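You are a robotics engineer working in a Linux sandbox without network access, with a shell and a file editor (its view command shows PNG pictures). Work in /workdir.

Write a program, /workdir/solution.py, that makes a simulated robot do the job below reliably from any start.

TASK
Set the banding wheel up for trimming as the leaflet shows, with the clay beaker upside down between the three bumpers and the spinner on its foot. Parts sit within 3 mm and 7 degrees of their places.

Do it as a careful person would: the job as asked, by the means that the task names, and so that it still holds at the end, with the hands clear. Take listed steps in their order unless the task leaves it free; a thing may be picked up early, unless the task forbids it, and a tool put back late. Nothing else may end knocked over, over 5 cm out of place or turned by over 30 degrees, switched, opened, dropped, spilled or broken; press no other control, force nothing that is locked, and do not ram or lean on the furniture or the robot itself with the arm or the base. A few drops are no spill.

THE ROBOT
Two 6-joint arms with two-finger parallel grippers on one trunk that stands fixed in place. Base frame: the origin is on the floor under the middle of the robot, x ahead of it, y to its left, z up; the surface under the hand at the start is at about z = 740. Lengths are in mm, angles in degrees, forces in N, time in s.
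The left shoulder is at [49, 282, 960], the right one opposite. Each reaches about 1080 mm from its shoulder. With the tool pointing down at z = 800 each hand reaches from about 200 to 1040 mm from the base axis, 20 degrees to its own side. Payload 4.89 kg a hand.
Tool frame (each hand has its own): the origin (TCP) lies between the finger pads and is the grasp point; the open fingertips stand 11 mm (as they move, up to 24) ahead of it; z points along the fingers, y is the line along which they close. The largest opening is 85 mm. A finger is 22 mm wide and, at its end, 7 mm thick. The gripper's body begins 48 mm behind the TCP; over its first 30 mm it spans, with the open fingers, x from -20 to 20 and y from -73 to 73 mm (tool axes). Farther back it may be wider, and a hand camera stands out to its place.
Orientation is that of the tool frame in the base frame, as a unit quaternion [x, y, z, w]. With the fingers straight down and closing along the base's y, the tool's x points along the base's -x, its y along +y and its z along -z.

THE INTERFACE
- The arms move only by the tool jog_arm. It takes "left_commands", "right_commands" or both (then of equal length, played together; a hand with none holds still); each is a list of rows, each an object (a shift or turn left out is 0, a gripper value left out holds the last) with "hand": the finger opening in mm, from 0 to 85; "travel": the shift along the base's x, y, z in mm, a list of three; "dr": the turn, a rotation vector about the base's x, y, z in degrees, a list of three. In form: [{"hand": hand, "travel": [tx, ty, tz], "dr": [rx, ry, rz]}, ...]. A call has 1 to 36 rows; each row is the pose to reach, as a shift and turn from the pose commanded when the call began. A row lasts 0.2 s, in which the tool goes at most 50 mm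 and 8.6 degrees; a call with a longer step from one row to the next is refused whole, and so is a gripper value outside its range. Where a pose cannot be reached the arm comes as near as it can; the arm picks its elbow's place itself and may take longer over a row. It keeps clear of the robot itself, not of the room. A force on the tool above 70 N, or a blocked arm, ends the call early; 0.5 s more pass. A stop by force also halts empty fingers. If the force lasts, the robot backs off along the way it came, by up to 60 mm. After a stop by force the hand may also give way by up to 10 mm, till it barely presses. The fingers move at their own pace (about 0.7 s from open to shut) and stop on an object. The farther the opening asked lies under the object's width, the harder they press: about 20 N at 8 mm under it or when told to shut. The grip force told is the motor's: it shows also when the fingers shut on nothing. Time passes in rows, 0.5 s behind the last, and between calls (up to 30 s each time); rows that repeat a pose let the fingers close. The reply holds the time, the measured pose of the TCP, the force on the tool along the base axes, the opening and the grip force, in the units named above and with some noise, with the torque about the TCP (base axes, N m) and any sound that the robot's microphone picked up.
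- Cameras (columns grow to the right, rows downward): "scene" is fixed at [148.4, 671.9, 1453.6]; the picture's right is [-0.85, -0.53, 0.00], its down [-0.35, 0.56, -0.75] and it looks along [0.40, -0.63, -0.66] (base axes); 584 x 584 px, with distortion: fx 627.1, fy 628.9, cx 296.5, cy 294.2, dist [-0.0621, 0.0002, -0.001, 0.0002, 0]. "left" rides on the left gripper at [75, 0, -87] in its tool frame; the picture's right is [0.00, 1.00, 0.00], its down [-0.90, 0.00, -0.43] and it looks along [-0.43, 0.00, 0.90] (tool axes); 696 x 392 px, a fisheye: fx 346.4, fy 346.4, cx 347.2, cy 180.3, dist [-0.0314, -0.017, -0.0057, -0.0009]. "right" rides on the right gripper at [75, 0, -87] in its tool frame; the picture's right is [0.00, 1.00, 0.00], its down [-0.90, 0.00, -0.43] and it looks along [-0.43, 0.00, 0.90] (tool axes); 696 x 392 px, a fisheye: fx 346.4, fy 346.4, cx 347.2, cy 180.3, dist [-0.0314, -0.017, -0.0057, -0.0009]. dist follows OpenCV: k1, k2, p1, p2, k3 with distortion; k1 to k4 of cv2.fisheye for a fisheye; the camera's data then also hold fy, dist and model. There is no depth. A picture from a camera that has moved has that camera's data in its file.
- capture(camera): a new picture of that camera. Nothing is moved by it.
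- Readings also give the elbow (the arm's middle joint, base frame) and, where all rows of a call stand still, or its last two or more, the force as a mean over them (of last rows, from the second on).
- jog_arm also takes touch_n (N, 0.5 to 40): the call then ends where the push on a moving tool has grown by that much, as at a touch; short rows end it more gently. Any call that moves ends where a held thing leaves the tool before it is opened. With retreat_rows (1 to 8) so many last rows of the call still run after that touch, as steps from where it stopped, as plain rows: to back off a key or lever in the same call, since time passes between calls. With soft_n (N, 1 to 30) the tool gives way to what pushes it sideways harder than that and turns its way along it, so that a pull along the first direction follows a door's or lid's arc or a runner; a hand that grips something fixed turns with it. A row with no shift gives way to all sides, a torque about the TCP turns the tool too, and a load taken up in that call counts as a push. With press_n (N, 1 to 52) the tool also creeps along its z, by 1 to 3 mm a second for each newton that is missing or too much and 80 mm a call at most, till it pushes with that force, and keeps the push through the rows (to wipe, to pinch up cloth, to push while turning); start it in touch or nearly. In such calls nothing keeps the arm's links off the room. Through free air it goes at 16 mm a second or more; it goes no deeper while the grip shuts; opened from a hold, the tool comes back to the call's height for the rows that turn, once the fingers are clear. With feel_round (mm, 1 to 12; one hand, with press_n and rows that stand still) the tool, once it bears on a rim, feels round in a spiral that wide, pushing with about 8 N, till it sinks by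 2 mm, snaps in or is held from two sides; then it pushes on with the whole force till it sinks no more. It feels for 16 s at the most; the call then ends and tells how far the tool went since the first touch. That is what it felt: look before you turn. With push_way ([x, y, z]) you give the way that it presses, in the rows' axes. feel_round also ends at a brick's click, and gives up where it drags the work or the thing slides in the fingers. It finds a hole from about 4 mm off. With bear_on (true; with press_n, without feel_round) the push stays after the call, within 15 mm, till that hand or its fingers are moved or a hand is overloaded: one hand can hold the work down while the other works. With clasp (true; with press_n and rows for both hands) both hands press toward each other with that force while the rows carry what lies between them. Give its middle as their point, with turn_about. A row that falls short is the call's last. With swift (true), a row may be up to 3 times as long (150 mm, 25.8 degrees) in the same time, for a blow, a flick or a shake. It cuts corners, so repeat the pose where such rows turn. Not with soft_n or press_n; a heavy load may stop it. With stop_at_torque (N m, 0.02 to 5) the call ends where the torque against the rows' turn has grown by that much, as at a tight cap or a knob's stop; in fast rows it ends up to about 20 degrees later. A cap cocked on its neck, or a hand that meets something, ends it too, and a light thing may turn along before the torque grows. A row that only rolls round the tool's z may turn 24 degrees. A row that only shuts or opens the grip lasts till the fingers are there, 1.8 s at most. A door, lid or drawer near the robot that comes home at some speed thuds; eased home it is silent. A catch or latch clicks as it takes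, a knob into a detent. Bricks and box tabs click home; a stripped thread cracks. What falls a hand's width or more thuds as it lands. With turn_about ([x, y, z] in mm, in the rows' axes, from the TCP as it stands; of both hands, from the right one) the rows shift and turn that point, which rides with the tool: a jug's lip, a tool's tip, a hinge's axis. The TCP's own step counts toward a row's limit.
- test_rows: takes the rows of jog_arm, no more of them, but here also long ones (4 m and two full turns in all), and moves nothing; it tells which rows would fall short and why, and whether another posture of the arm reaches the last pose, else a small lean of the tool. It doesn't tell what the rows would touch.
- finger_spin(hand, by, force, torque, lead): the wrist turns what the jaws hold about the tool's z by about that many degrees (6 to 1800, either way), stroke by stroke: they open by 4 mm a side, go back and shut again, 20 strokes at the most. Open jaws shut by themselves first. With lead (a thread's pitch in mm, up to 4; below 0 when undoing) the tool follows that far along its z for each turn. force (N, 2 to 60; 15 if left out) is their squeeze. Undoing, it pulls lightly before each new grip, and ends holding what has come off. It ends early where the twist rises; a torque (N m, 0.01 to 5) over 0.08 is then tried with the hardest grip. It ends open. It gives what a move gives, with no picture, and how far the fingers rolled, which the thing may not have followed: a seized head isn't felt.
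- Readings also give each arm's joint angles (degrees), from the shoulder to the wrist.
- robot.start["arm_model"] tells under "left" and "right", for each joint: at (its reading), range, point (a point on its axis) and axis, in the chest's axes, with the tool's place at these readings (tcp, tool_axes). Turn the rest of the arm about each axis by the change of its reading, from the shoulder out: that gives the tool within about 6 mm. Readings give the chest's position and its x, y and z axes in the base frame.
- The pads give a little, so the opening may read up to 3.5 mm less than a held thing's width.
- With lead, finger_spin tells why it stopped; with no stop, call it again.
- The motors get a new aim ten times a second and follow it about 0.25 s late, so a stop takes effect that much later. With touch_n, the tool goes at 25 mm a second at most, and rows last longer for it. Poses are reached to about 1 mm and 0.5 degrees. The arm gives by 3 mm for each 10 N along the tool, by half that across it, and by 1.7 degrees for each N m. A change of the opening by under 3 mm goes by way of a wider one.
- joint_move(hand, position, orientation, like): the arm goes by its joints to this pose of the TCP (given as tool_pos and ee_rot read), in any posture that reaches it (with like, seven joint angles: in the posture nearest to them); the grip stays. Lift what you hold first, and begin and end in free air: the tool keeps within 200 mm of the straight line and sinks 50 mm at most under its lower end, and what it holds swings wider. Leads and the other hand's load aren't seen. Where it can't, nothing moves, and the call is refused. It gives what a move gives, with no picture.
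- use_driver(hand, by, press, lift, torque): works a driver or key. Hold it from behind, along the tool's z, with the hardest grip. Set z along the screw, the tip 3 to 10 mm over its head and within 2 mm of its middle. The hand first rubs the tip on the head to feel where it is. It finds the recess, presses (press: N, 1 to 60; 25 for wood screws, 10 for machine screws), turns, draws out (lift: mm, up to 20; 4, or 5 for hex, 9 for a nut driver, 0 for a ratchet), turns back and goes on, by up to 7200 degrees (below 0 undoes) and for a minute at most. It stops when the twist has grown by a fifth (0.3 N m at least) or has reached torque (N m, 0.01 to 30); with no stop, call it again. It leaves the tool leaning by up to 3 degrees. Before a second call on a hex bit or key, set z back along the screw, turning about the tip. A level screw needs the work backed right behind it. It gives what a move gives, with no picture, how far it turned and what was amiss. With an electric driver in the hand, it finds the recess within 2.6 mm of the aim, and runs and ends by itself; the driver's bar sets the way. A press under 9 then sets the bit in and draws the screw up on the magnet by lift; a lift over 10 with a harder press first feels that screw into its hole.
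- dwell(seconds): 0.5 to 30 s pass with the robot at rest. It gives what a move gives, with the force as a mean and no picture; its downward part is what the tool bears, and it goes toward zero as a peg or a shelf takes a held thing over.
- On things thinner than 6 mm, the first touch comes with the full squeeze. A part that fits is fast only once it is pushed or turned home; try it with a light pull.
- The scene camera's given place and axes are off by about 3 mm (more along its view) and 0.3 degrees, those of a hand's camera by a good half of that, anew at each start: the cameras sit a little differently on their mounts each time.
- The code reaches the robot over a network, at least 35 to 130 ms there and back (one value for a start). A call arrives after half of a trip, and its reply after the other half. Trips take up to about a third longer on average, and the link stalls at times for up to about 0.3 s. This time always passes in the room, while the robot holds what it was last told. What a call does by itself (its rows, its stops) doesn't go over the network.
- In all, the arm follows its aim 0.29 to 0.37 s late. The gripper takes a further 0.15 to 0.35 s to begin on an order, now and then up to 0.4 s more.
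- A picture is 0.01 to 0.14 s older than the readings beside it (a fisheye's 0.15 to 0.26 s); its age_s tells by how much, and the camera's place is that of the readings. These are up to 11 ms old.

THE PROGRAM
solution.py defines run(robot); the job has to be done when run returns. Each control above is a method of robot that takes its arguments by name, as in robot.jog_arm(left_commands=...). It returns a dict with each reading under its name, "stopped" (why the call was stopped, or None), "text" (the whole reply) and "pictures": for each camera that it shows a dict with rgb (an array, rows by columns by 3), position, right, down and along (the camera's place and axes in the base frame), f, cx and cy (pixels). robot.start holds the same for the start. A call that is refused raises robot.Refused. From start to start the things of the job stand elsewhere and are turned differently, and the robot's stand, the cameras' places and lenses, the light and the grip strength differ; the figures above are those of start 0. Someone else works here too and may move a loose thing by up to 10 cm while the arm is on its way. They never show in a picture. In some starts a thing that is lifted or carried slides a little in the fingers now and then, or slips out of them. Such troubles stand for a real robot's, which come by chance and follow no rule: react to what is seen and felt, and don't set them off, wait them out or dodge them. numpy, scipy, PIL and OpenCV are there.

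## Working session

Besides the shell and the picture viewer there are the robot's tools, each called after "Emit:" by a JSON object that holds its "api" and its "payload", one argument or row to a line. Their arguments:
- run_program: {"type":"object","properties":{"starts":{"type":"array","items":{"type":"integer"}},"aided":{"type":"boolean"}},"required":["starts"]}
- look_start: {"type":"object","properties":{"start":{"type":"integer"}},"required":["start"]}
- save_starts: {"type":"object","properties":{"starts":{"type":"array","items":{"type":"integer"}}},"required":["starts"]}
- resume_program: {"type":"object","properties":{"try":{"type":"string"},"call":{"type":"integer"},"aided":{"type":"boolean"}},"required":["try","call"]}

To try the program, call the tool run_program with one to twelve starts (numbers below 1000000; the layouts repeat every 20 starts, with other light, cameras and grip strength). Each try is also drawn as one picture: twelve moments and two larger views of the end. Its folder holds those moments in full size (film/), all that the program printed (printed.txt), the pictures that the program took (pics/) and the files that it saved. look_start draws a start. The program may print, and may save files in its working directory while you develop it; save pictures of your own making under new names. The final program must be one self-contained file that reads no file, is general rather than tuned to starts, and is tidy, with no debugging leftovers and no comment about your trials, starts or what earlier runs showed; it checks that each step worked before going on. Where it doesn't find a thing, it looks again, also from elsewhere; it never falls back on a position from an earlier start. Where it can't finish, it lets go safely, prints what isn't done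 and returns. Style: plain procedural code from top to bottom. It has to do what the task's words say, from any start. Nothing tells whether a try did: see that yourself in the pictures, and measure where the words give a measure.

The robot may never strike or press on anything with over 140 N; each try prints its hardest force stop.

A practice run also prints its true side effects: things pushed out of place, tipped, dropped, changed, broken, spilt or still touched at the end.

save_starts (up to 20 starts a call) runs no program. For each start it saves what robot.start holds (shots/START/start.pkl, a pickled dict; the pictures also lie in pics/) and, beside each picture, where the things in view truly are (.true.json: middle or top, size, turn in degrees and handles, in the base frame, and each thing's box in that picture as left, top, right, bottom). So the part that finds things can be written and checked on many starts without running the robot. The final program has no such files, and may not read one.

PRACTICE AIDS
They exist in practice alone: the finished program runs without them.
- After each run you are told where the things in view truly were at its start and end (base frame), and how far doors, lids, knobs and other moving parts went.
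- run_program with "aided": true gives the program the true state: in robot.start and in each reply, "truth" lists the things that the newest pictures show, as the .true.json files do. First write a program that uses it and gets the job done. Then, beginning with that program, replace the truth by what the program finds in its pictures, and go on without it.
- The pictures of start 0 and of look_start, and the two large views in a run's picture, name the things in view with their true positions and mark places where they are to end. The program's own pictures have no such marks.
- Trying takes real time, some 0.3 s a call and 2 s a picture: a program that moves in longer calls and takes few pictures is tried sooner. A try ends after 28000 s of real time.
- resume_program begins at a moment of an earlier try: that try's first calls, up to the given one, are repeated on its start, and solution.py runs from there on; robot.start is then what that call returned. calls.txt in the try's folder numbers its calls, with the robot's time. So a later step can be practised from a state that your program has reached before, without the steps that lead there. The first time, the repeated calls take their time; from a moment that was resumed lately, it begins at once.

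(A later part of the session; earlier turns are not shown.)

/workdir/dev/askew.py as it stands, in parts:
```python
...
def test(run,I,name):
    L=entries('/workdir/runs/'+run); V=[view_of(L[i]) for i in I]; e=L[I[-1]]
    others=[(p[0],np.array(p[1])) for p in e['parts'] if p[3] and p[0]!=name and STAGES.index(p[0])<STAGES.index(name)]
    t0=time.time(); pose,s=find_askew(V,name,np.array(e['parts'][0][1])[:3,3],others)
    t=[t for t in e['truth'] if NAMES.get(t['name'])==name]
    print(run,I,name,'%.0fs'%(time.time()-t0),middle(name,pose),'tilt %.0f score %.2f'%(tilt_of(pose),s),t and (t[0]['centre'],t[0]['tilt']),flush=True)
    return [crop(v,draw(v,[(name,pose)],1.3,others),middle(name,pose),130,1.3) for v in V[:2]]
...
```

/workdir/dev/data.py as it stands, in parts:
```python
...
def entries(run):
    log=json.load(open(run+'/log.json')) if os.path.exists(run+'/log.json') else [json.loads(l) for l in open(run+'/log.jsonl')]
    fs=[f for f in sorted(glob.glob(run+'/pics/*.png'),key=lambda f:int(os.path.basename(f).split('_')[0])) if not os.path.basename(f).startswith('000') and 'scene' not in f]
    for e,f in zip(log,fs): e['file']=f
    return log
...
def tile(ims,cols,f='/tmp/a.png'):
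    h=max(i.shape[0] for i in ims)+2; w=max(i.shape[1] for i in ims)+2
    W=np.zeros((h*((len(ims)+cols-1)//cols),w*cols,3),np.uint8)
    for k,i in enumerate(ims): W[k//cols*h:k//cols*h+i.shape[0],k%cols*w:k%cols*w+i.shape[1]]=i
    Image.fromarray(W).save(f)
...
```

```bash
cd /workdir; cat src/b_vision.py; cat dev/askew.py; cat dev/data.py; cat /tmp/probe.py
```

```text
# ---------------------------------------------------------------- pictures

def pixels(view, points):
    """Where points given in the camera's frame show in the fisheye picture."""
    off_axis = np.hypot(points[..., 0], points[..., 1]) + 1e-9
    angle = np.arctan2(off_axis, points[..., 2])
    radius = angle * np.polyval(view["lens"], np.minimum(angle, 1.3) ** 2)
    return view["centre"] + view["focal"] * points[..., :2] * (radius / off_axis)[..., None]


def project(view, points):
    return pixels(view, apply(inverse(view["camera"]), points))


def sample(image, uv):
    """Values of an image at pixel positions of any shape."""
    flat = uv.reshape(-1, 2).astype(np.float32)
    count = len(flat)
    flat = np.pad(flat, ((0, -count % 1024 + 1024), (0, 0))).reshape(-1, 1024, 2)
    values = cv2.remap(image, flat, None, cv2.INTER_LINEAR)
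    return values.reshape((-1,) + image.shape[2:])[:count].reshape(uv.shape[:-1] + image.shape[2:])


def make_view(picture, tool, gap, mount, white=None):
    """A picture with its camera's pose and a mask of what the gripper leaves clear.

    Its light is linear and relative to white, the table's colour; without that, it is measured.
    """
    view = {"camera": tool @ mount, "tool": tool,
            "centre": np.array([picture["cx"], picture["cy"]]),
            "focal": np.array([picture["f"], picture["fy"]]),
            "lens": list(picture["dist"])[::-1] + [1.0]}
    rgb = picture["rgb"].astype(np.float32)
    rows, cols = np.indices(rgb.shape[:2])
    clear = (np.hypot(cols - picture["cx"], rows - picture["cy"]) < 0.985 * picture["f"]).astype(np.uint8)
    clear[:3], clear[-3:] = 0, 0
    for faces in gripper_blocks(gap):
        corners = np.array([(side * x, y, z) for z, x, a, b in faces for side in (-1, 1) for y in (a, b)])
        uv = project(view, apply(tool, (corners[:, None] + corners).reshape(-1, 3) / 2))
        cv2.fillConvexPoly(clear, cv2.convexHull(np.round(uv).astype(np.int32)), 0)
    view["clear"] = cv2.erode(clear, np.ones((5, 5), np.uint8)).astype(np.float32)
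    if white is None:
        uv = project(view, table_grid(TABLE)[40:320:3, 130:-130:3])
        colours = sample(rgb, uv)[sample(view["clear"], uv) > 0.99]
        colours = colours[colours.max(1) < max(245, np.percentile(colours.max(1), 20) + 1)]
        balance = np.median(colours / (colours[:, 1:2] + 1), 0)
        white = (balance * np.median(colours[:, 1])).astype(np.float32)
    # A channel that is blown out is taken to be as bright as the brightest one.
    blown, tone = np.clip((rgb - 240) / 12, 0, 1), (rgb + 4) / (white + 4)
    tone += blown * (tone.max(2, keepdims=True) - tone)
    view["white"], view["true colour"] = white, view["clear"] * (1 - blown.max(2))
    view["light"] = cv2.GaussianBlur(tone ** 2, (0, 0), 0.7)
    return view


def likeness(light, name):
    """How well (0 to 1) these colours suit the thing."""
    red, green, blue = np.moveaxis(np.log(light + 1e-4) / 2, -1, 0)
    misfit = 0
    tints = (red - green, blue - green, (red + green + blue) / 3)
    for tint, (low, high), slack in zip(tints, COLOUR[name], (0.04, 0.06, 0.2)):
        misfit = misfit + ((tint - np.clip(tint, low, high)) / slack) ** 2
    return np.exp(-misfit)


# ---------------------------------------------------------------- edges of a part

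def arc(radius, z, angles, centre=(0, 0)):
    """Points of a level circle with their tangents."""
    cos, sin = np.cos(angles), np.sin(angles)
    return np.stack([centre[0] + radius * cos, centre[1] + radius * sin, np.full_like(cos, z),
                     -sin, cos, np.zeros_like(cos)], -1)


def circle(count):
    return np.linspace(0, 2 * np.pi, count, endpoint=False)


def edge_lines(name, eye, spacing):
    """Points and tangents of the edges that face an eye, all in the part's frame."""
    outline = np.array(PROFILE[name], float)
    steps = np.diff(outline, axis=0)
    normals = steps[:, ::-1] * (1, -1)
    eye_radius, eye_angle = np.hypot(eye[0], eye[1]) + 1e-9, np.arctan2(eye[1], eye[0])
    lines = []
    for i, (r, z) in enumerate(outline[:-1]):
        before, after, crease = normals[i - 1], normals[i], i in CREASES.get(name, [])
        if r > 0 and (crease or before[0] * after[1] > before[1] * after[0]):
            angles = circle(int(np.clip(6.3 * r / spacing, 16, 120)))
            sight = np.stack([eye_radius * np.cos(angles) - r, np.full_like(angles, eye[2] - z)], -1)
            facing = (sight @ before > 0).astype(int) + (sight @ after > 0)
            lines.append(arc(r, z, eye_angle + angles[(facing == 1) | ((facing == 2) & crease)]))
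        cosine = (r - after[1] * (eye[2] - z) / after[0]) / eye_radius if after[0] > 0 else 1
        if abs(cosine) < 1:
            length = np.hypot(*steps[i]) * np.sqrt(1 - cosine ** 2) * eye_radius / np.linalg.norm(eye)
            count = max(1, int(length / spacing))
            along = outline[i] + steps[i] * ((np.arange(count) + 0.5) / count)[:, None]
            for side in (-1, 1):
                out = heading(np.degrees(eye_angle + side * np.arccos(cosine)))
                tangent = (steps[i, 0] * out + steps[i, 1] * UP) / np.hypot(*steps[i])
                lines.append(np.hstack([along[:, :1] * out + along[:, 1:] * UP, np.tile(tangent, (count, 1))]))
    for third in THIRDS:
        for distance, angle, radius in HOLES.get(name, []):
            lines.append(arc(radius, HEIGHT[name], circle(20), distance * heading(angle + third)))
        for radius, half in WINDOWS.get(name, []):
            lines.append(arc(radius, HEIGHT[name], np.radians(third + 60 + np.linspace(-half, half, 14))))
    return np.vstack(lines)


def unhidden(points, eye, pose, others):
    """Which points (in the frame of the part at pose, as is the eye) none of the other parts hides."""
    sight = (eye - points) / np.linalg.norm(eye - points, axis=1, keepdims=True)
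    rays = points[:, None] + sight[:, None] * np.arange(1.0, 110.0, 1.5)[:, None]
    keep = np.ones(len(points), bool)
    for other, other_pose in others:
        keep &= depth_in(other, apply(inverse(other_pose) @ pose, rays)).max(1) < 0.4
    return keep


def finger_lines():
    """Points and tangents of the edges of the wide open fingers, in the tool frame."""
    lines = []
    for start, end, count in FINGER_EDGES:
        for side in ((1, 1, 1), (1, -1, 1)):
            points = np.linspace(start, end, count) * side
            tangent = (points[-1] - points[0]) / np.linalg.norm(points[-1] - points[0])
            lines.append(np.hstack([points, np.tile(tangent, (count, 1))]))
    return np.vstack(lines)


def visible_edges(view, name, pose, others=()):
    """The edges of a part that a picture shows, with those of the small parts seated round on it."""
    if name == "fingers":
        return finger_lines()
    eye = apply(inverse(pose), view["camera"][:3, 3])
    spacing = 2 * np.linalg.norm(eye) / view["focal"][0]
    lines, solids = [edge_lines(name, eye, spacing)], [(name, pose)]
    for other, other_pose in others:
        if other in SLENDER + ("bumper",) and SEATS[other][0] == name:
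            foot = apply(inverse(pose), other_pose[:3, 3])
            if np.hypot(np.hypot(*foot[:2]) - SEATS[other][1], foot[2] - SEATS[other][3]) < 6:
                seat = min(seats_on_base(other), key=lambda seat: flat_distance(seat, foot))
                lines.append(edge_lines(other, eye - seat, spacing) + (*seat, 0, 0, 0))
                other_pose = pose @ pose_at(seat)
        solids.append((other, other_pose))
    lines = np.vstack(lines)
    lines = lines[unhidden(lines[:, :3], eye, pose, solids)]
    # Rings that are seen edge-on crowd into few pixels, which are to count only once.
    cells = np.round(project(view, apply(pose, lines[:, :3])) / 1.3) @ (1, 10000)
    return lines[np.sort(np.unique(cells, return_index=True)[1])]


def in_picture(view, pose, lines):
    """Pixels and normals of edge points, for one pose or a stack of them."""
    uv = project(view, apply(pose, lines[:, :3]))
    along = project(view, apply(pose, lines[:, :3] + 0.1 * lines[:, 3:])) - uv
    return uv, along[..., ::-1] * (1, -1) / (np.linalg.norm(along, axis=-1, keepdims=True) + 1e-9)


def contrast(view, uv, normals):
    """The step in light across these pixels: as it is, and measured against the brightness there."""
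    a, b = sample(view["light"], uv + 0.8 * normals), sample(view["light"], uv - 0.8 * normals)
    step = np.linalg.norm(a - b, axis=-1)
    return step, step / (2 * ((a + b).mean(-1) / 2 + 0.02) ** 0.75)


def nearest_edges(view, uv, normals, reach):
    """Offsets along the normals to the best edge within reach pixels, and how far to trust each."""
    offsets = np.arange(-reach - 1, reach + 1.01, 0.5)
    line = uv[:, None] + normals[:, None] * offsets[:, None]
    step, strength = contrast(view, line, normals[:, None])
    peak = (step[:, 1:-1] >= step[:, :-2]) & (step[:, 1:-1] > step[:, 2:])
    merit = peak * (strength / (strength + 0.15) * np.exp(-0.5 * (offsets / reach) ** 2))[:, 1:-1]
    rows, best = np.arange(len(uv)), merit.argmax(1) + 1
    low, top, high = step[rows, best - 1], step[rows, best], step[rows, best + 1]
    offset = offsets[best] + 0.25 * np.clip((high - low) / (2 * top - low - high + 1e-9), -1, 1)
    trust = np.clip((strength[rows, best] - 0.025) / 0.06, 0, 1) * peak.any(1)
    return offset, trust * (sample(view["clear"], line[rows, best]) > 0.99)


def fit_edges(views, name, poses, spread, others=(), reaches=(4, 3, 2, 1.5, 1.5)):
    """Find the numbers x for which the part's edges lie on those of the pictures.

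    poses(x, view) gives the poses of the part and of the camera; spread is how far each
    number may be expected to lie from 0.  Returns x and the share of edges that are met.
    """
    spread = np.array(spread, float)
    x = np.zeros(len(spread))
    for reach in reaches:
        slopes, misses, trusts = [], [], []
        for view in views:
            pose, camera = poses(x, view)
            lines = visible_edges(dict(view, camera=camera), name, pose, others)
            uv, normals = in_picture(dict(view, camera=camera), pose, lines)
            keep = sample(view["clear"], uv) > 0.99
            if keep.sum() < 6:
                continue
            points, uv, normals = lines[keep, :3], uv[keep], normals[keep]
            offset, trust = nearest_edges(view, uv, normals, reach)
            columns = []
            for nudge in 0.01 * np.eye(len(x)):
                pose, camera = poses(x + nudge, view)
                columns.append(((pixels(view, apply(inverse(camera) @ pose, points)) - uv) * normals).sum(1) / 0.01)
            slopes.append(np.stack(columns, 1))
            misses.append(offset)
            trusts.append(trust)
        if not slopes:
            return x, 0.0
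        slope, miss, trust = np.vstack(slopes), np.concatenate(misses), np.concatenate(trusts)
        change = np.zeros(len(x))
        for scale in (reach / 2, reach / 3, reach / 3):
            weight = trust / (1 + ((miss - slope @ change) / scale) ** 2)
            change = np.linalg.solve(slope.T @ (slope * weight[:, None]) + np.diag(spread ** -2),
                                     slope.T @ (weight * miss) - x / spread ** 2)
        x = x + change
    return x, float((trust * (np.abs(miss - slope @ change) < 0.9)).sum() / (len(miss) + 4))


def fit_pose(views, name, pose, spread, others=(), axes=np.eye(3), reaches=(4, 3, 2, 1.5, 1.5)):
    """Refine a pose; spread tells how free it is to shift along and to turn about each axis.

    Returns the pose and how well (0 to 1) edges and colour bear it out.
    """
    free = np.array(spread) > 0
    pivot = middle(name, pose)

    def poses(x, view):
        twist = np.zeros(6)
        twist[free] = x
        return pose_at(pivot + axes @ twist[:3], axes @ twist[3:]) @ shifted(pose, -pivot), view["camera"]

    x, share = fit_edges(views, name, poses, np.array(spread)[free], others, reaches)
    fitted = poses(x, views[0])[0]
    return fitted, share * float(colour_match(views, name, fitted[None], others)[0])


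def fit_mount(views, mount):
    """The camera's true pose on the gripper, from where the open fingers show; and the share of edges met."""
    views = [dict(view, clear=np.ones_like(view["clear"])) for view in views]
    spread = np.array([1.4, 1.4, 3, 0.18, 0.18, 0.18]) / np.sqrt(len(views))
    x, share = fit_edges(views, "fingers", lambda x, view: (np.eye(4), mount @ pose_at(x[:3], x[3:])),
                         spread, reaches=(12, 8, 5, 3, 2, 1.5))
    return mount @ pose_at(x[:3], x[3:]), share


def colour_match(views, name, poses, others=()):
    """For each of a stack of near poses, how well (0 to 1) the part's body has its colour; some may glint."""
    body = np.vstack([arc(r, z, circle(12))[:, :3] for r, z in BODY[name]])
    pose = poses[len(poses) // 2]
    total, count = np.ones(len(poses)), 1.0
    # The head is of bright metal: where it leans, it takes on the colours round it.
    for view in [] if name == "head" and tilt_of(pose) > 20 else views:
        points = body[unhidden(body, apply(inverse(pose), view["camera"][:3, 3]), pose, others)]
        uv = project(view, apply(poses, points))
        clear = sample(view["true colour"], uv)
        total = total + (clear * likeness(sample(view["light"], uv), name)).sum(1)
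        count = count + clear.sum(1)
    return np.minimum(1, 1.3 * total / count)


def peaks_of(views, name, poses, others=(), wanted=3):
    """Of a stack of near poses, a few distinct ones whose edges and colour stand out most: (pose, by how much)."""
    total, count = 0, 8.0
    for view in views:
        lines = visible_edges(view, name, poses[len(poses) // 2], others)
        uv, normals = in_picture(view, poses, lines[::1 + len(lines) // 200])
        clear = sample(view["clear"], uv)
        strength = contrast(view, uv, normals)[1]
        total = total + (clear * strength / (strength + 0.15)).sum(1)
        count = count + clear.sum(1)
    scores = total / count * colour_match(views, name, poses, others)
    peaks = []
    while len(peaks) < wanted and scores.max() >= 0:
        peaks.append((poses[scores.argmax()], float(scores.max())))
        scores[np.linalg.norm(poses[:, :3, 3] - peaks[-1][0][:3, 3], axis=1) < 3.5] = -1
    return peaks


def best_of(views, name, poses, others=()):
    return peaks_of(views, name, poses, others, 1)[0]


def slid(pose, reach, step, axes=np.eye(3)[:2]):
    """A stack of the pose shifted over a square grid."""
    offsets = step * np.arange(-round(reach / step), round(reach / step) + 1)
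    poses = np.tile(pose, (len(offsets) ** 2, 1, 1))
    poses[:, :3, 3] += np.stack(np.meshgrid(offsets, offsets), -1).reshape(-1, 2) @ axes
    return poses


def spun(pose, angles):
    """A stack of the pose turned about its own axis."""
    return np.array([pose @ pose_at((0, 0, 0), (0, 0, angle)) for angle in angles])
from data import *
cv2.setNumThreads(1)
def test(run,I,name):
    L=entries('/workdir/runs/'+run); V=[view_of(L[i]) for i in I]; e=L[I[-1]]
    others=[(p[0],np.array(p[1])) for p in e['parts'] if p[3] and p[0]!=name and STAGES.index(p[0])<STAGES.index(name)]
    t0=time.time(); pose,s=find_askew(V,name,np.array(e['parts'][0][1])[:3,3],others)
    t=[t for t in e['truth'] if NAMES.get(t['name'])==name]
    print(run,I,name,'%.0fs'%(time.time()-t0),middle(name,pose),'tilt %.0f score %.2f'%(tilt_of(pose),s),t and (t[0]['centre'],t[0]['tilt']),flush=True)
    return [crop(v,draw(v,[(name,pose)],1.3,others),middle(name,pose),130,1.3) for v in V[:2]]
if __name__=='__main__':
    ims=[]
    for I in([55,56,57],[50,51],[52,53,54],[91,92,93]): ims+=test('032_start185',I,'head')
    tile(ims,4)
    for run in('032_start181','032_start188'):
        L=entries('/workdir/runs/'+run)
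        for name in BULKY:
            I=[i for i,e in enumerate(L) if e['tag']=='look_at' and any(p[0]==name and p[3] for p in e['parts'])][:2]
            test(run,I,name)
import sys, json, glob, os, time, pickle, numpy as np, cv2
from PIL import Image
from scipy.spatial.transform import Rotation
np.set_printoptions(suppress=True,linewidth=200,precision=2)
def module(files=None):
    g={}
    for f in sorted(glob.glob('/workdir/src/*.py')): exec(compile(open(f).read(),f,'exec'),g)
    return g
G=module()
globals().update({k:v for k,v in G.items() if not k.startswith('__')})
NAMES={'wheel stand':'stand','splash pan':'pan','thrust bearing':'bearing','banding wheel head':'head','wheel bat':'bat','bat pin':'pin','centring post':'post','rubber bumper':'bumper','clay beaker':'beaker','trimming spinner':'spinner'}
NOM=pose_at((75.13,-0.03,-87.57),(-19.99,-20,88.37))
def loadpic(f):
    c=json.load(open(f[:-4]+'.json')); c['rgb']=np.array(Image.open(f).convert('RGB')); return c
def toolpose(p,q):
    T=np.eye(4); T[:3,:3]=Rotation.from_quat(q).as_matrix(); T[:3,3]=p; return T
def entries(run):
    log=json.load(open(run+'/log.json')) if os.path.exists(run+'/log.json') else [json.loads(l) for l in open(run+'/log.jsonl')]
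    fs=[f for f in sorted(glob.glob(run+'/pics/*.png'),key=lambda f:int(os.path.basename(f).split('_')[0])) if not os.path.basename(f).startswith('000') and 'scene' not in f]
    for e,f in zip(log,fs): e['file']=f
    return log
def view_of(e,mount=None,white=None):
    pic=loadpic(e['file'])
    if mount is None: mount=np.array(e['mount']) if 'mount' in e else NOM
    if white is None and e.get('white') is not None: white=np.array(e['white'],np.float32)
    v=make_view(pic,toolpose(e['pos'],e['quat']),e['gap'],mount,white); v['e']=e; v['rgb']=pic['rgb']
    return v
def tpose(t):
    n=NAMES[t['name']]; c=np.array(t['centre'],float)
    if t['tilt']<10: return upright(c,round(c[2]-HEIGHT[n]/2+0.01) if abs(c[2]-HEIGHT[n]/2-740)>1 else 740,t['yaw']+90)
    return None
def draw(view,things,s=1,others=(),img=None,col=(255,0,255)):
    im=cv2.resize(view['rgb'].astype(np.uint8),None,fx=s,fy=s,interpolation=cv2.INTER_CUBIC) if img is None else img
    for n,p in things:
        uv,_=in_picture(view,p,visible_edges(view,n,p,others))
        for u in uv[sample(view['clear'],uv)>0.99]:
            x,y=np.round((u+0.5)*s-0.5).astype(int)
            if 0<=y<im.shape[0]-1 and 0<=x<im.shape[1]-1: im[y:y+1+(s>2),x:x+1+(s>2)]=col
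    return im
def crop(view,im,P,half,s):
    u=(project(view,np.array(P,float))+0.5)*s; h=int(half*s)
    im=np.pad(im,((h,h),(h,h),(0,0))); x,y=np.clip(u.astype(int),0,[im.shape[1]-2*h,im.shape[0]-2*h])
    return im[y:y+2*h,x:x+2*h][::-1,::-1]
def tile(ims,cols,f='/tmp/a.png'):
    h=max(i.shape[0] for i in ims)+2; w=max(i.shape[1] for i in ims)+2
    W=np.zeros((h*((len(ims)+cols-1)//cols),w*cols,3),np.uint8)
    for k,i in enumerate(ims): W[k//cols*h:k//cols*h+i.shape[0],k%cols*w:k%cols*w+i.shape[1]]=i
    Image.fromarray(W).save(f)
RUNS=sorted(glob.glob('/workdir/runs/009_*')+glob.glob('/workdir/runs/010_*')+['/workdir/runs/012_start4'])

def survey_views(r):
    L=[e for e in entries(r) if e['tag']=='survey']; M={}
    for h in('left','right'): M[h]=fit_mount([view_of(e) for e in L if e['hand']==h],NOM)[0]
    return L,[view_of(e,M[e['hand']]) for e in L],M
def job_at(run,n):
    run='/workdir/runs/'+run; L=entries(run); f=run+'/maps.pkl'
    if not os.path.exists(f): pickle.dump(take_stock(survey_views(run)[1][:12])[1],open(f,'wb'))
    e=L[n]
    return L,{'maps':pickle.load(open(f,'rb')),'hand':e['hand'],'hold':None,'parts':[dict(name=p[0],pose=np.array(p[1]),score=p[2],done=p[3]) for p in e['parts']]}
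def verbose_locate():
    f=G['locate']
    def g(views,name,place,levels,others=()):
        p,s=f(views,name,place,levels,others); print('   locate',place,levels,'->',None if p is None else (middle(name,p).round(1),round(tilt_of(p))),round(s,2)); return p,s
    G['locate']=g

import pickle
def run(robot):
    job=pickle.load(open('/workdir/dev/job217.pkl','rb')); job.update(robot=robot,state=robot.start)
    hold=job['hold']; hanging=DOWN@hold['pose']
    print([in_reach(job,'right',s@inverse(hold['pose'])) for c,s in rated_spots(job,hanging,hold['part']['pose'][:3,3])[:8]])
    for pitch in (0,35,-35):
        print(pitch,[(round(roll_of('right',t)),in_reach(job,'right',t)) for t in [tool_at((600,-200,800),y,pitch) for y in range(0,360,30)] if abs(roll_of('right',t))<160])
    job.update(surveyed=True,reviewed=False,upset=False)
    attempt(job,lambda job:set_down(job,hold['part']['pose'][:3,3]))
    for _ in range(5): attempt(job,next_step)
    print([p['name'] for p in loose(job)])
```

```bash
cd /workdir; ls runs/032_start185 | head -20; ls runs/032_start185/film; grep -n "" runs/032_start185/calls.txt | awk 'NR>100 && NR<150' | cut -c1-160; cat runs/032_start185/printed.txt | head -30; cat dev/build.py
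```

```text
calls.txt
film
film.png
log.jsonl
pics
printed.txt
solution.py
trace.txt
00_0s.png
01_67s.png
02_103s.png
03_173s.png
04_246s.png
05_345s.png
06_566s.png
07_828s.png
08_1156s.png
09_1437s.png
10_1700s.png
11_1920s.png
101:101 205.4 s jog_arm
102:102 205.5 s capture
103:103 207.8 s jog_arm
104:104 207.8 s capture
105:105 209.2 s jog_arm
106:106 210.9 s jog_arm
107:107 212.4 s jog_arm
108:108 212.5 s capture
109:109 215.8 s jog_arm
110:110 217.1 s jog_arm
111:111 217.2 s capture
112:112 219.1 s jog_arm
113:113 220.4 s jog_arm
114:114 223.0 s jog_arm
115:115 226.0 s jog_arm
116:116 228.1 s jog_arm
117:117 229.4 s jog_arm
118:118 230.7 s jog_arm
119:119 230.8 s capture
120:120 234.0 s jog_arm
121:121 235.3 s jog_arm
122:122 235.3 s capture
123:123 239.2 s jog_arm
124:124 240.5 s jog_arm
125:125 240.5 s capture
126:126 242.3 s test_rows
127:127 246.1 s jog_arm
128:128 248.8 s jog_arm
129:129 248.8 s capture
130:130 251.3 s jog_arm
131:131 251.4 s capture
132:132 253.8 s jog_arm
133:133 255.3 s jog_arm
134:134 255.4 s capture
135:135 257.5 s jog_arm
136:136 259.2 s jog_arm
137:137 261.6 s jog_arm
138:138 265.1 s jog_arm
139:139 266.4 s jog_arm
140:140 266.5 s capture
141:141 270.5 s jog_arm
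142:142 271.8 s jog_arm
143:143 271.8 s capture
144:144 276.9 s jog_arm
145:145 276.9 s capture
146:146 279.9 s jog_arm
147:147 280.0 s capture
148:148 283.1 s jog_arm
149:149 283.2 s capture
Setback: the head slipped out of the fingers
Setback: the head slipped out of the fingers
Setback: the left hand met something on its way down
Setback: the right hand did not get where it was sent: stopped in row 17 (right hand): the held thing left the tool; the commanded pose is now the measured one
Setback: the left hand met something on its way down
Setback: the pan is not where it was
Setback: the pan is not where it was
Traceback (most recent call last):
  File "solution.py", line 1725, in run
    try: _run(robot)
         ~~~~^^^^^^^
  File "solution.py", line 1650, in run
    attempt(job, next_step if job["surveyed"] else survey)
    ~~~~~~~^^^^^^^^^^^^^^^^^^^^^^^^^^^^^^^^^^^^^^^^^^^^^^^
  File "solution.py", line 1731, in attempt
    if job['state']['clock']>_LIMIT: raise TimeoutError('practice time limit')
                                     ^^^^^^^^^^^^^^^^^^^^^^^^^^^^^^^^^^^^^^^^^
TimeoutError: practice time limit

import glob,sys
s='\n\n'.join(open(f).read() for f in sorted(glob.glob('/workdir/src/*.py')))
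if 'final' not in sys.argv:
    s+=open('/workdir/dev/tail.py').read()
    for a in sys.argv[1:]: s+='\n'+a+'\n'
compile(s,'solution.py','exec'); open('/workdir/solution.py','w').write(s); print(len(s.splitlines()),'lines')
```

```bash
cd /workdir; cat dev/tail.py; cat dev/tr.sh; bash dev/tr.sh 032_start185 240 520 | cut -c1-220 | head -60; sed -n 150,175p runs/032_start185/calls.txt; cd dev; OMP_NUM_THREADS=1 python3 - <<'E'
from data import *
L=entries('/workdir/runs/032_start185')
for i in range(44,62): 
    e=L[i]; t=[t for t in e['truth'] if 'head' in t['name']]
    print(i,e.get('clock'),e['tag'],e['hand'],os.path.basename(e['file']),t and (t[0]['centre'],t[0]['tilt']))
print([(p[0],np.array(p[1])[:3,3].round(),round(p[2],2),p[3]) for p in L[50]['parts']])
E
```

```text
# ======== development wrapper (not part of the final program)
import json as _json, time as _time, traceback as _tb, sys as _sys
cv2.setNumThreads(1)
_D={'log':[],'truth':None,'depth':0,'job':None}
_N={'wheel stand':'stand','splash pan':'pan','thrust bearing':'bearing','banding wheel head':'head','wheel bat':'bat','bat pin':'pin','centring post':'post','rubber bumper':'bumper','clay beaker':'beaker','trimming spinner':'spinner'}
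_out=open('trace.txt','w')
def _p(*a):
    j=_D['job']; print('%6.1f'%(j['state']['clock'] if j else 0),' '*_D['depth'],*a,file=_out,flush=True)
def _r(x,n=1): return np.round(np.asarray(x,float),n).tolist()
def _err(part):
    T=[t for t in _D['truth'] or [] if _N.get(t['name'])==part['name']]
    m=middle(part['name'],part['pose']); s='%s@%s t%.0f s%.2f'%(part['name'],_r(m),tilt_of(part['pose']),part['score'])
    if T:
        t=min(T,key=lambda t:np.linalg.norm(m-t['centre'])); s+=' ERR%s T%s'%(_r(m-t['centre']),t['tilt'])
        if part['name'] in HOLES: s+=' dyaw%.1f'%wrap(yaw_of(part['pose'])-t['yaw']-90,120)
    return s
def snapshot(job,hand):
    r=job['robot'].capture(camera=hand); _D['truth']=r.get('truth'); st=job['state']
    f=_sys._getframe(1); tag=f.f_code.co_name; tag='survey' if tag=='sweep' else f.f_back.f_code.co_name
    e=dict(tag=tag,hand=hand,pos=st[hand+'_tool_pos'],quat=st[hand+'_ee_rot'],gap=st[hand+'_finger_gap'],truth=r.get('truth'),clock=st['clock'],
           parts=[(p['name'],_r(p['pose'],5),p['score'],p.get('done')) for p in job['parts']])
    if job['hold']: e['held']=[i for i,p in enumerate(job['parts']) if p is job['hold']['part']][0]; e['heldpose']=_r(job['hold']['pose'],5)
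    if hand in job['white']: e['mount']=_r(job['mount'][hand],6); e['white']=_r(job['white'][hand],2)
    _D['log'].append(e); _D['n']=len(_D['log'])-1
    with open('log.jsonl','a') as o: o.write(_json.dumps(e)+'\n')
    return r['pictures'][hand],tool_of(job,hand),gap_of(job,hand)
def _wrap(name,before=None,after=None):
    f=globals()[name]
    def g(*a,**k):
        if before: _p(name,before(*a,**k))
        _D['depth']+=1
        try: r=f(*a,**k)
        except Exception as e:
            if _D.get('exc') is not e: _D['exc']=e; _p('!!',name,repr(e))
            raise
        finally: _D['depth']-=1
        if after:
            s=after(r,*a,**k)
            if s: _p(name+':',s)
        return r
    globals()[name]=g
def _mv(r,job,hand,goals,opening=None,step=42,rest=2,touch=None):
    st=job['state']
    if 'out of reach' in st['text']: return 'SHORT '+st['text'].split('out of reach')[1].split('\n')[0][:200]
    if (touch and (r or touch!=10)) or st['stopped']:
        h=job['hold']; t=tool_of(job,hand)
        return 'touch=%s -> %s at %s foot %s F%s gap %s %s'%(touch,r,_r(t[:3,3]),_r((t@h['pose'])[:3,3],2) if h else '',st[hand+'_contact_force'],st[hand+'_finger_gap'],(st['stopped'] or '')[:60])
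_wrap('move',None,_mv)
_wrap('travel',lambda job,hand,goal,opening=None:'%s %s roll %.0f lean %.0f'%(hand,_r(goal[:3,3],0),roll_of(hand,goal),180-tilt_of(goal)))
for _n in ('fit_part','relocate','make_room'): _wrap(_n,lambda job,part:'======== '+part['name']+' cpu %.0f'%_time.process_time())
for _n in ('pick','inspect','search'): _wrap(_n,lambda job,part,*a,**k:_err(part),lambda r,job,part,*a,**k:str(r or '')+' '+_err(part))
for _n in ('set_down','insert','recover','let_go','take_down','review','sweep'): _wrap(_n,lambda *a,**k:'')
_wrap('confirm',None,lambda r,job,part,views,reach:'#%d %s '%(_D['n'],r)+_err(part))
_wrap('spot',None,lambda r,job,part,*a:'#%d %s '%(_D['n'],r)+_err(part))
_wrap('track',None,lambda r,job,view:'#%d '%_D['n']+_err(job['hold']['part'])+' in hand %s axis %s gap %s'%(_r(job['hold']['pose'][:3,3],2),_r(np.degrees(job['hold']['pose'][:2,2])),gap_of(job,job['hold']['hand'])))
_wrap('align',None,lambda r,job,hand,goal,point,tol:str(_r(apply(goal,point)-apply(tool_of(job,hand),point),2))+' aim '+str(_r(apply(goal,point),2)))
_wrap('rated_grasps',None,lambda r,job,part,t,*a:'score' in part and part['name']+' tip=%s '%t+str([(round(float(c),1),h[0],n) for c,h,n in r[:2]]))
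_wrap('in_reach',None,lambda r,*a:'' if r else 'NO')
def _sv(job): _D['job']=job; return ''
_wrap('survey',_sv,lambda r,job:'\n'+'\n'.join('      '+_err(p) for p in job['parts']))
_run=run
def run(robot):
    try: _run(robot)
    except Exception:
        _p(_tb.format_exc()); print(_tb.format_exc()[-600:])
_LIMIT=1500
_attempt=attempt
def attempt(job,action):
    if job['state']['clock']>_LIMIT: raise TimeoutError('practice time limit')
    return _attempt(job,action)
# usage: tr.sh RUN from_time to_time [grep -v pattern]
awk -v a=$2 -v b=$3 '$1+0>=a && $1+0<=b' /workdir/runs/$1/trace.txt | grep -v -E "${4:-rated_grasps|travel}" | sed -E 's/stopped in row [0-9]+ \([a-z]+ hand\):.*//; s/, /,/g; s/ +/ /g' | cut -c1-170
 240.5 confirm: #35 True pan@[750.4,0.1,788.3] t0 s0.77 ERR[-0.6,-0.9,0.3] T0
 240.5 confirm: #35 True bearing@[749.3,-0.3,796.0] t0 s0.48 ERR[-0.7,-0.3,0.0] T0
 240.5 fit_part ======== head cpu 56
 240.5 pick head@[467.1,-237.2,756.0] t0 s0.86 ERR[-0.9,-0.2,0.0] T0 dyaw-0.0
 248.8 confirm: #36 True head@[467.5,-236.8,756.0] t0 s0.88 ERR[-0.5,0.2,0.0] T0 dyaw-0.1
 251.3 move: touch=6 -> False at [456.0,-238.1,779.3] foot F[0.1,0.1,-0.5] gap 60.6 
 251.3 confirm: #37 True head@[467.5,-236.7,756.0] t0 s0.83 ERR[-0.5,0.3,0.0] T0 dyaw-0.0
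 251.3 align: [0.11,-0.87,1.13] aim [456.22,-238.88,760.43]
 255.3 track: #38 head@[467.5,-235.2,780.6] t0 s0.85 ERR[0.5,-0.2,-0.4] T0 dyaw0.0 in hand [-11.31,-0.01,39.35] axis [-0.3,0.0] gap 54.0
 255.3 pick: head@[467.5,-235.2,780.6] t0 s0.85 ERR[0.5,-0.2,-0.4] T0 dyaw0.0
 255.3 insert 
 257.5 !! move RuntimeError('the head slipped out of the fingers')
 257.5 recover 
 261.6 review 
 271.8 confirm: #40 True pan@[750.5,0.5,788.3] t0 s0.78 ERR[-0.5,-0.5,0.3] T0
 271.8 confirm: #40 True bearing@[749.3,-0.2,796.0] t0 s0.48 ERR[-0.7,-0.2,0.0] T0
 271.8 confirm: #40 False head@[750.5,0.5,818.0] t0 s0.00 ERR[288.5,260.5,62.0] T0 dyaw33.0
 271.8 search head@[519.8,-192.3,856.4] t0 s0.00 ERR[57.8,67.7,100.4] T0 dyaw0.0
 283.1 spot: #43 True head@[462.0,-260.0,756.0] t0 s0.93 ERR[-0.0,0.0,0.0] T0 dyaw-0.3
 283.1 inspect head@[462.0,-260.0,756.0] t0 s0.93 ERR[-0.0,0.0,0.0] T0 dyaw-0.3
 291.8 spot: #45 True head@[462.0,-260.0,756.0] t0 s0.97 ERR[-0.0,0.0,0.0] T0 dyaw-0.3
 291.8 inspect: True head@[462.0,-260.0,756.0] t0 s0.97 ERR[-0.0,0.0,0.0] T0 dyaw-0.3
 291.8 search: True head@[462.0,-260.0,756.0] t0 s0.97 ERR[-0.0,0.0,0.0] T0 dyaw-0.3
 291.8 fit_part ======== head cpu 59
 291.8 pick head@[462.0,-260.0,756.0] t0 s0.97 ERR[-0.0,0.0,0.0] T0 dyaw-0.3
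 299.0 confirm: #46 True head@[461.9,-259.6,756.0] t0 s0.85 ERR[-0.1,0.4,0.0] T0 dyaw-0.4
 300.6 confirm: #47 True head@[462.1,-259.9,756.0] t0 s0.87 ERR[0.1,0.1,0.0] T0 dyaw-0.4
 303.1 move: touch=6 -> False at [449.7,-261.5,780.4] foot F[0.2,-0.3,0.0] gap 60.5 
 303.1 confirm: #48 True head@[462.1,-259.6,756.0] t0 s0.81 ERR[0.1,0.4,0.0] T0 dyaw-0.3
 307.2 align: [-0.22,0.53,-0.07] aim [450.86,-261.93,760.43]
 311.1 track: #49 head@[460.6,-259.4,782.0] t0 s0.82 ERR[-0.4,-0.4,-0.0] T0 dyaw-0.3 in hand [-11.32,0.01,40.56] axis [-0.2,0.1] gap 53.6
 311.1 pick: head@[460.6,-259.4,782.0] t0 s0.82 ERR[-0.4,-0.4,-0.0] T0 dyaw-0.3
 311.1 insert 
 316.4 !! move RuntimeError('the head slipped out of the fingers')
 316.4 recover 
 318.8 review 
 327.1 confirm: #51 True pan@[750.7,-0.2,788.3] t0 s0.40 ERR[-0.3,-0.2,-2.7] T3
 327.1 confirm: #51 False bearing@[749.3,-0.2,796.0] t0 s0.48 ERR[-0.7,-0.2,0.0] T0
 339.6 confirm: #54 False bearing@[749.3,-0.2,796.0] t0 s0.48 ERR[-0.7,-0.2,0.0] T0
 339.6 confirm: #54 False bearing@[750.7,-0.2,796.0] t0 s0.00 ERR[0.7,-0.2,0.0] T0
 339.6 search bearing@[749.3,-0.2,796.0] t0 s0.00 ERR[-0.7,-0.2,0.0] T0
 353.1 spot: #57 False bearing@[749.3,-0.2,796.0] t0 s0.00 ERR[-0.7,-0.2,0.0] T0
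 386.1 spot: #60 False bearing@[749.3,-0.2,796.0] t0 s0.00 ERR[-0.7,-0.2,0.0] T0
 386.1 sweep 
 451.9 spot: #72 True bearing@[786.4,91.6,778.9] t90 s0.50 ERR[36.4,91.6,-17.1] T0
 451.9 inspect bearing@[786.4,91.6,778.9] t90 s0.50 ERR[36.4,91.6,-17.1] T0
 491.2 spot: #74 False bearing@[786.4,91.6,778.9] t90 s0.00 ERR[36.4,91.6,-17.1] T0
 491.2 inspect: bearing@[786.4,91.6,778.9] t90 s0.00 ERR[36.4,91.6,-17.1] T0
 491.2 spot: #74 True bearing@[1018.9,245.2,751.8] t25 s0.42 ERR[268.9,245.2,-44.2] T0
 491.2 inspect bearing@[1018.9,245.2,751.8] t25 s0.42 ERR[268.9,245.2,-44.2] T0
150 288.0 s jog_arm
151 288.1 s capture
152 291.8 s jog_arm
153 291.9 s capture
154 293.7 s test_rows
155 296.4 s jog_arm
156 299.0 s jog_arm
157 299.1 s capture
158 300.6 s jog_arm
159 300.7 s capture
160 303.1 s jog_arm
161 303.2 s capture
162 304.6 s jog_arm
163 305.9 s jog_arm
164 307.2 s jog_arm
165 309.6 s jog_arm
166 311.1 s jog_arm
167 311.2 s capture
168 316.4 s jog_arm
169 318.8 s jog_arm
170 321.9 s jog_arm
171 323.2 s jog_arm
172 323.3 s capture
173 327.1 s jog_arm
174 327.1 s capture
175 332.3 s jog_arm
44 288.0 look_at right 179_right.png ([462.0, -260.0, 756.0], 0)
45 291.8 look_at right 182_right.png ([462.0, -260.0, 756.0], 0)
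46 299.0 pick right 186_right.png ([462.0, -260.0, 756.0], 0)
47 300.6 pick right 188_right.png ([462.0, -260.0, 756.0], 0)
48 303.1 pick right 190_right.png ([462.0, -260.0, 756.0], 0)
49 311.1 pick right 197_right.png ([461.0, -259.0, 782.0], 0)
50 323.2 look_at right 202_right.png ([776.0, 15.0, 816.0], 51)
51 327.1 look_at right 205_right.png ([776.0, 15.0, 816.0], 51)
52 332.3 look_at right 207_right.png ([776.0, 15.0, 816.0], 51)
53 335.9 look_at right 209_right.png ([776.0, 15.0, 816.0], 51)
54 339.6 look_at right 211_right.png ([776.0, 15.0, 816.0], 51)
55 345.2 look_at right 214_right.png ([776.0, 15.0, 816.0], 51)
56 348.5 look_at right 216_right.png ([776.0, 15.0, 816.0], 51)
57 353.1 look_at right 219_right.png ([776.0, 15.0, 816.0], 51)
58 378.4 look_at right 222_right.png ([776.0, 15.0, 816.0], 51)
59 381.5 look_at right 224_right.png ([776.0, 15.0, 816.0], 51)
60 386.1 look_at right 227_right.png ([776.0, 15.0, 816.0], 51)
61 411.4 survey right 230_right.png ([776.0, 15.0, 816.0], 51)
[('stand', array([750.,  -0., 740.]), 0.71, True), ('pan', array([750.,   0., 760.]), 0.78, True), ('head', array([751.,   5., 836.]), 0.0, False), ('bat', array([ 528., -467.,  758.]), 0.88, False), ('beaker', array([536., 366., 740.]), 0.85, False), ('spinner', array([619., 342., 740.]), 0.83, False), ('bumper', array([740., 327., 740.]), 0.94, False), ('bumper', array([700., 126., 740.]), 0.93, False), ('bumper', array([687., 290., 740.]), 0.89, False), ('pin', array([ 745., -228.,  746.]), 0.89, False), ('pin', array([ 745., -193.,  746.]), 0.87, False), ('pin', array([ 745., -158.,  746.]), 0.86, False), ('post', array([537., -65., 740.]), 0.89, False), ('post', array([633.,  72., 740.]), 0.88, False), ('post', array([ 641., -320.,  740.]), 0.9, False), ('bearing', array([749.,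  -0., 790.]), 0.48, True)]
```

View /workdir/runs/032_start185/film/05_345s.png

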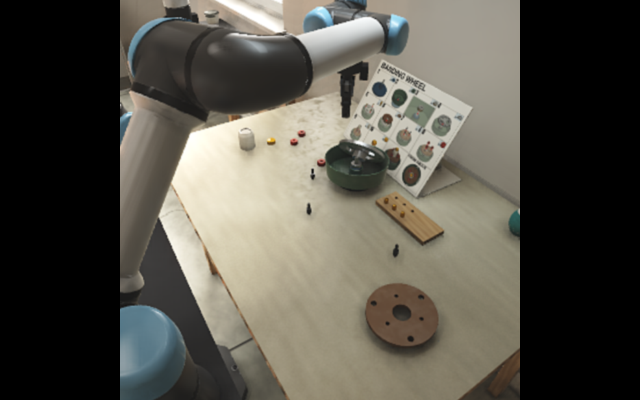

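```bash
cd /workdir/dev; OMP_NUM_THREADS=1 timeout 500 python3 - <<'E'
from askew import *
ims=[]
for I in([55,56,57],[50,51]): ims+=test('032_start185',I,'head')
tile(ims,2)
L=entries('/workdir/runs/032_start185')
print([t for t in L[55]['truth'] if 'head' in t['name'] or 'pan' in t['name']])
E
```

```text
032_start185 [55, 56, 57] head 11s [775.44  15.33 816.31] tilt 52 score 0.72 ([776.0, 15.0, 816.0], 51)
032_start185 [50, 51] head 8s [775.53  14.97 815.99] tilt 51 score 0.78 ([776.0, 15.0, 816.0], 51)
[{'name': 'splash pan', 'centre': [751.0, 0.0, 791.0], 'size': [200.0, 200.0, 57.0], 'yaw': -162.0, 'tilt': 3, 'foot_top_z': [755.0, 827.0]}, {'name': 'banding wheel head', 'centre': [776.0, 15.0, 816.0], 'size': [150.0, 150.0, 32.0], 'yaw': 111.0, 'tilt': 51, 'foot_top_z': [734.0, 899.0]}]
```

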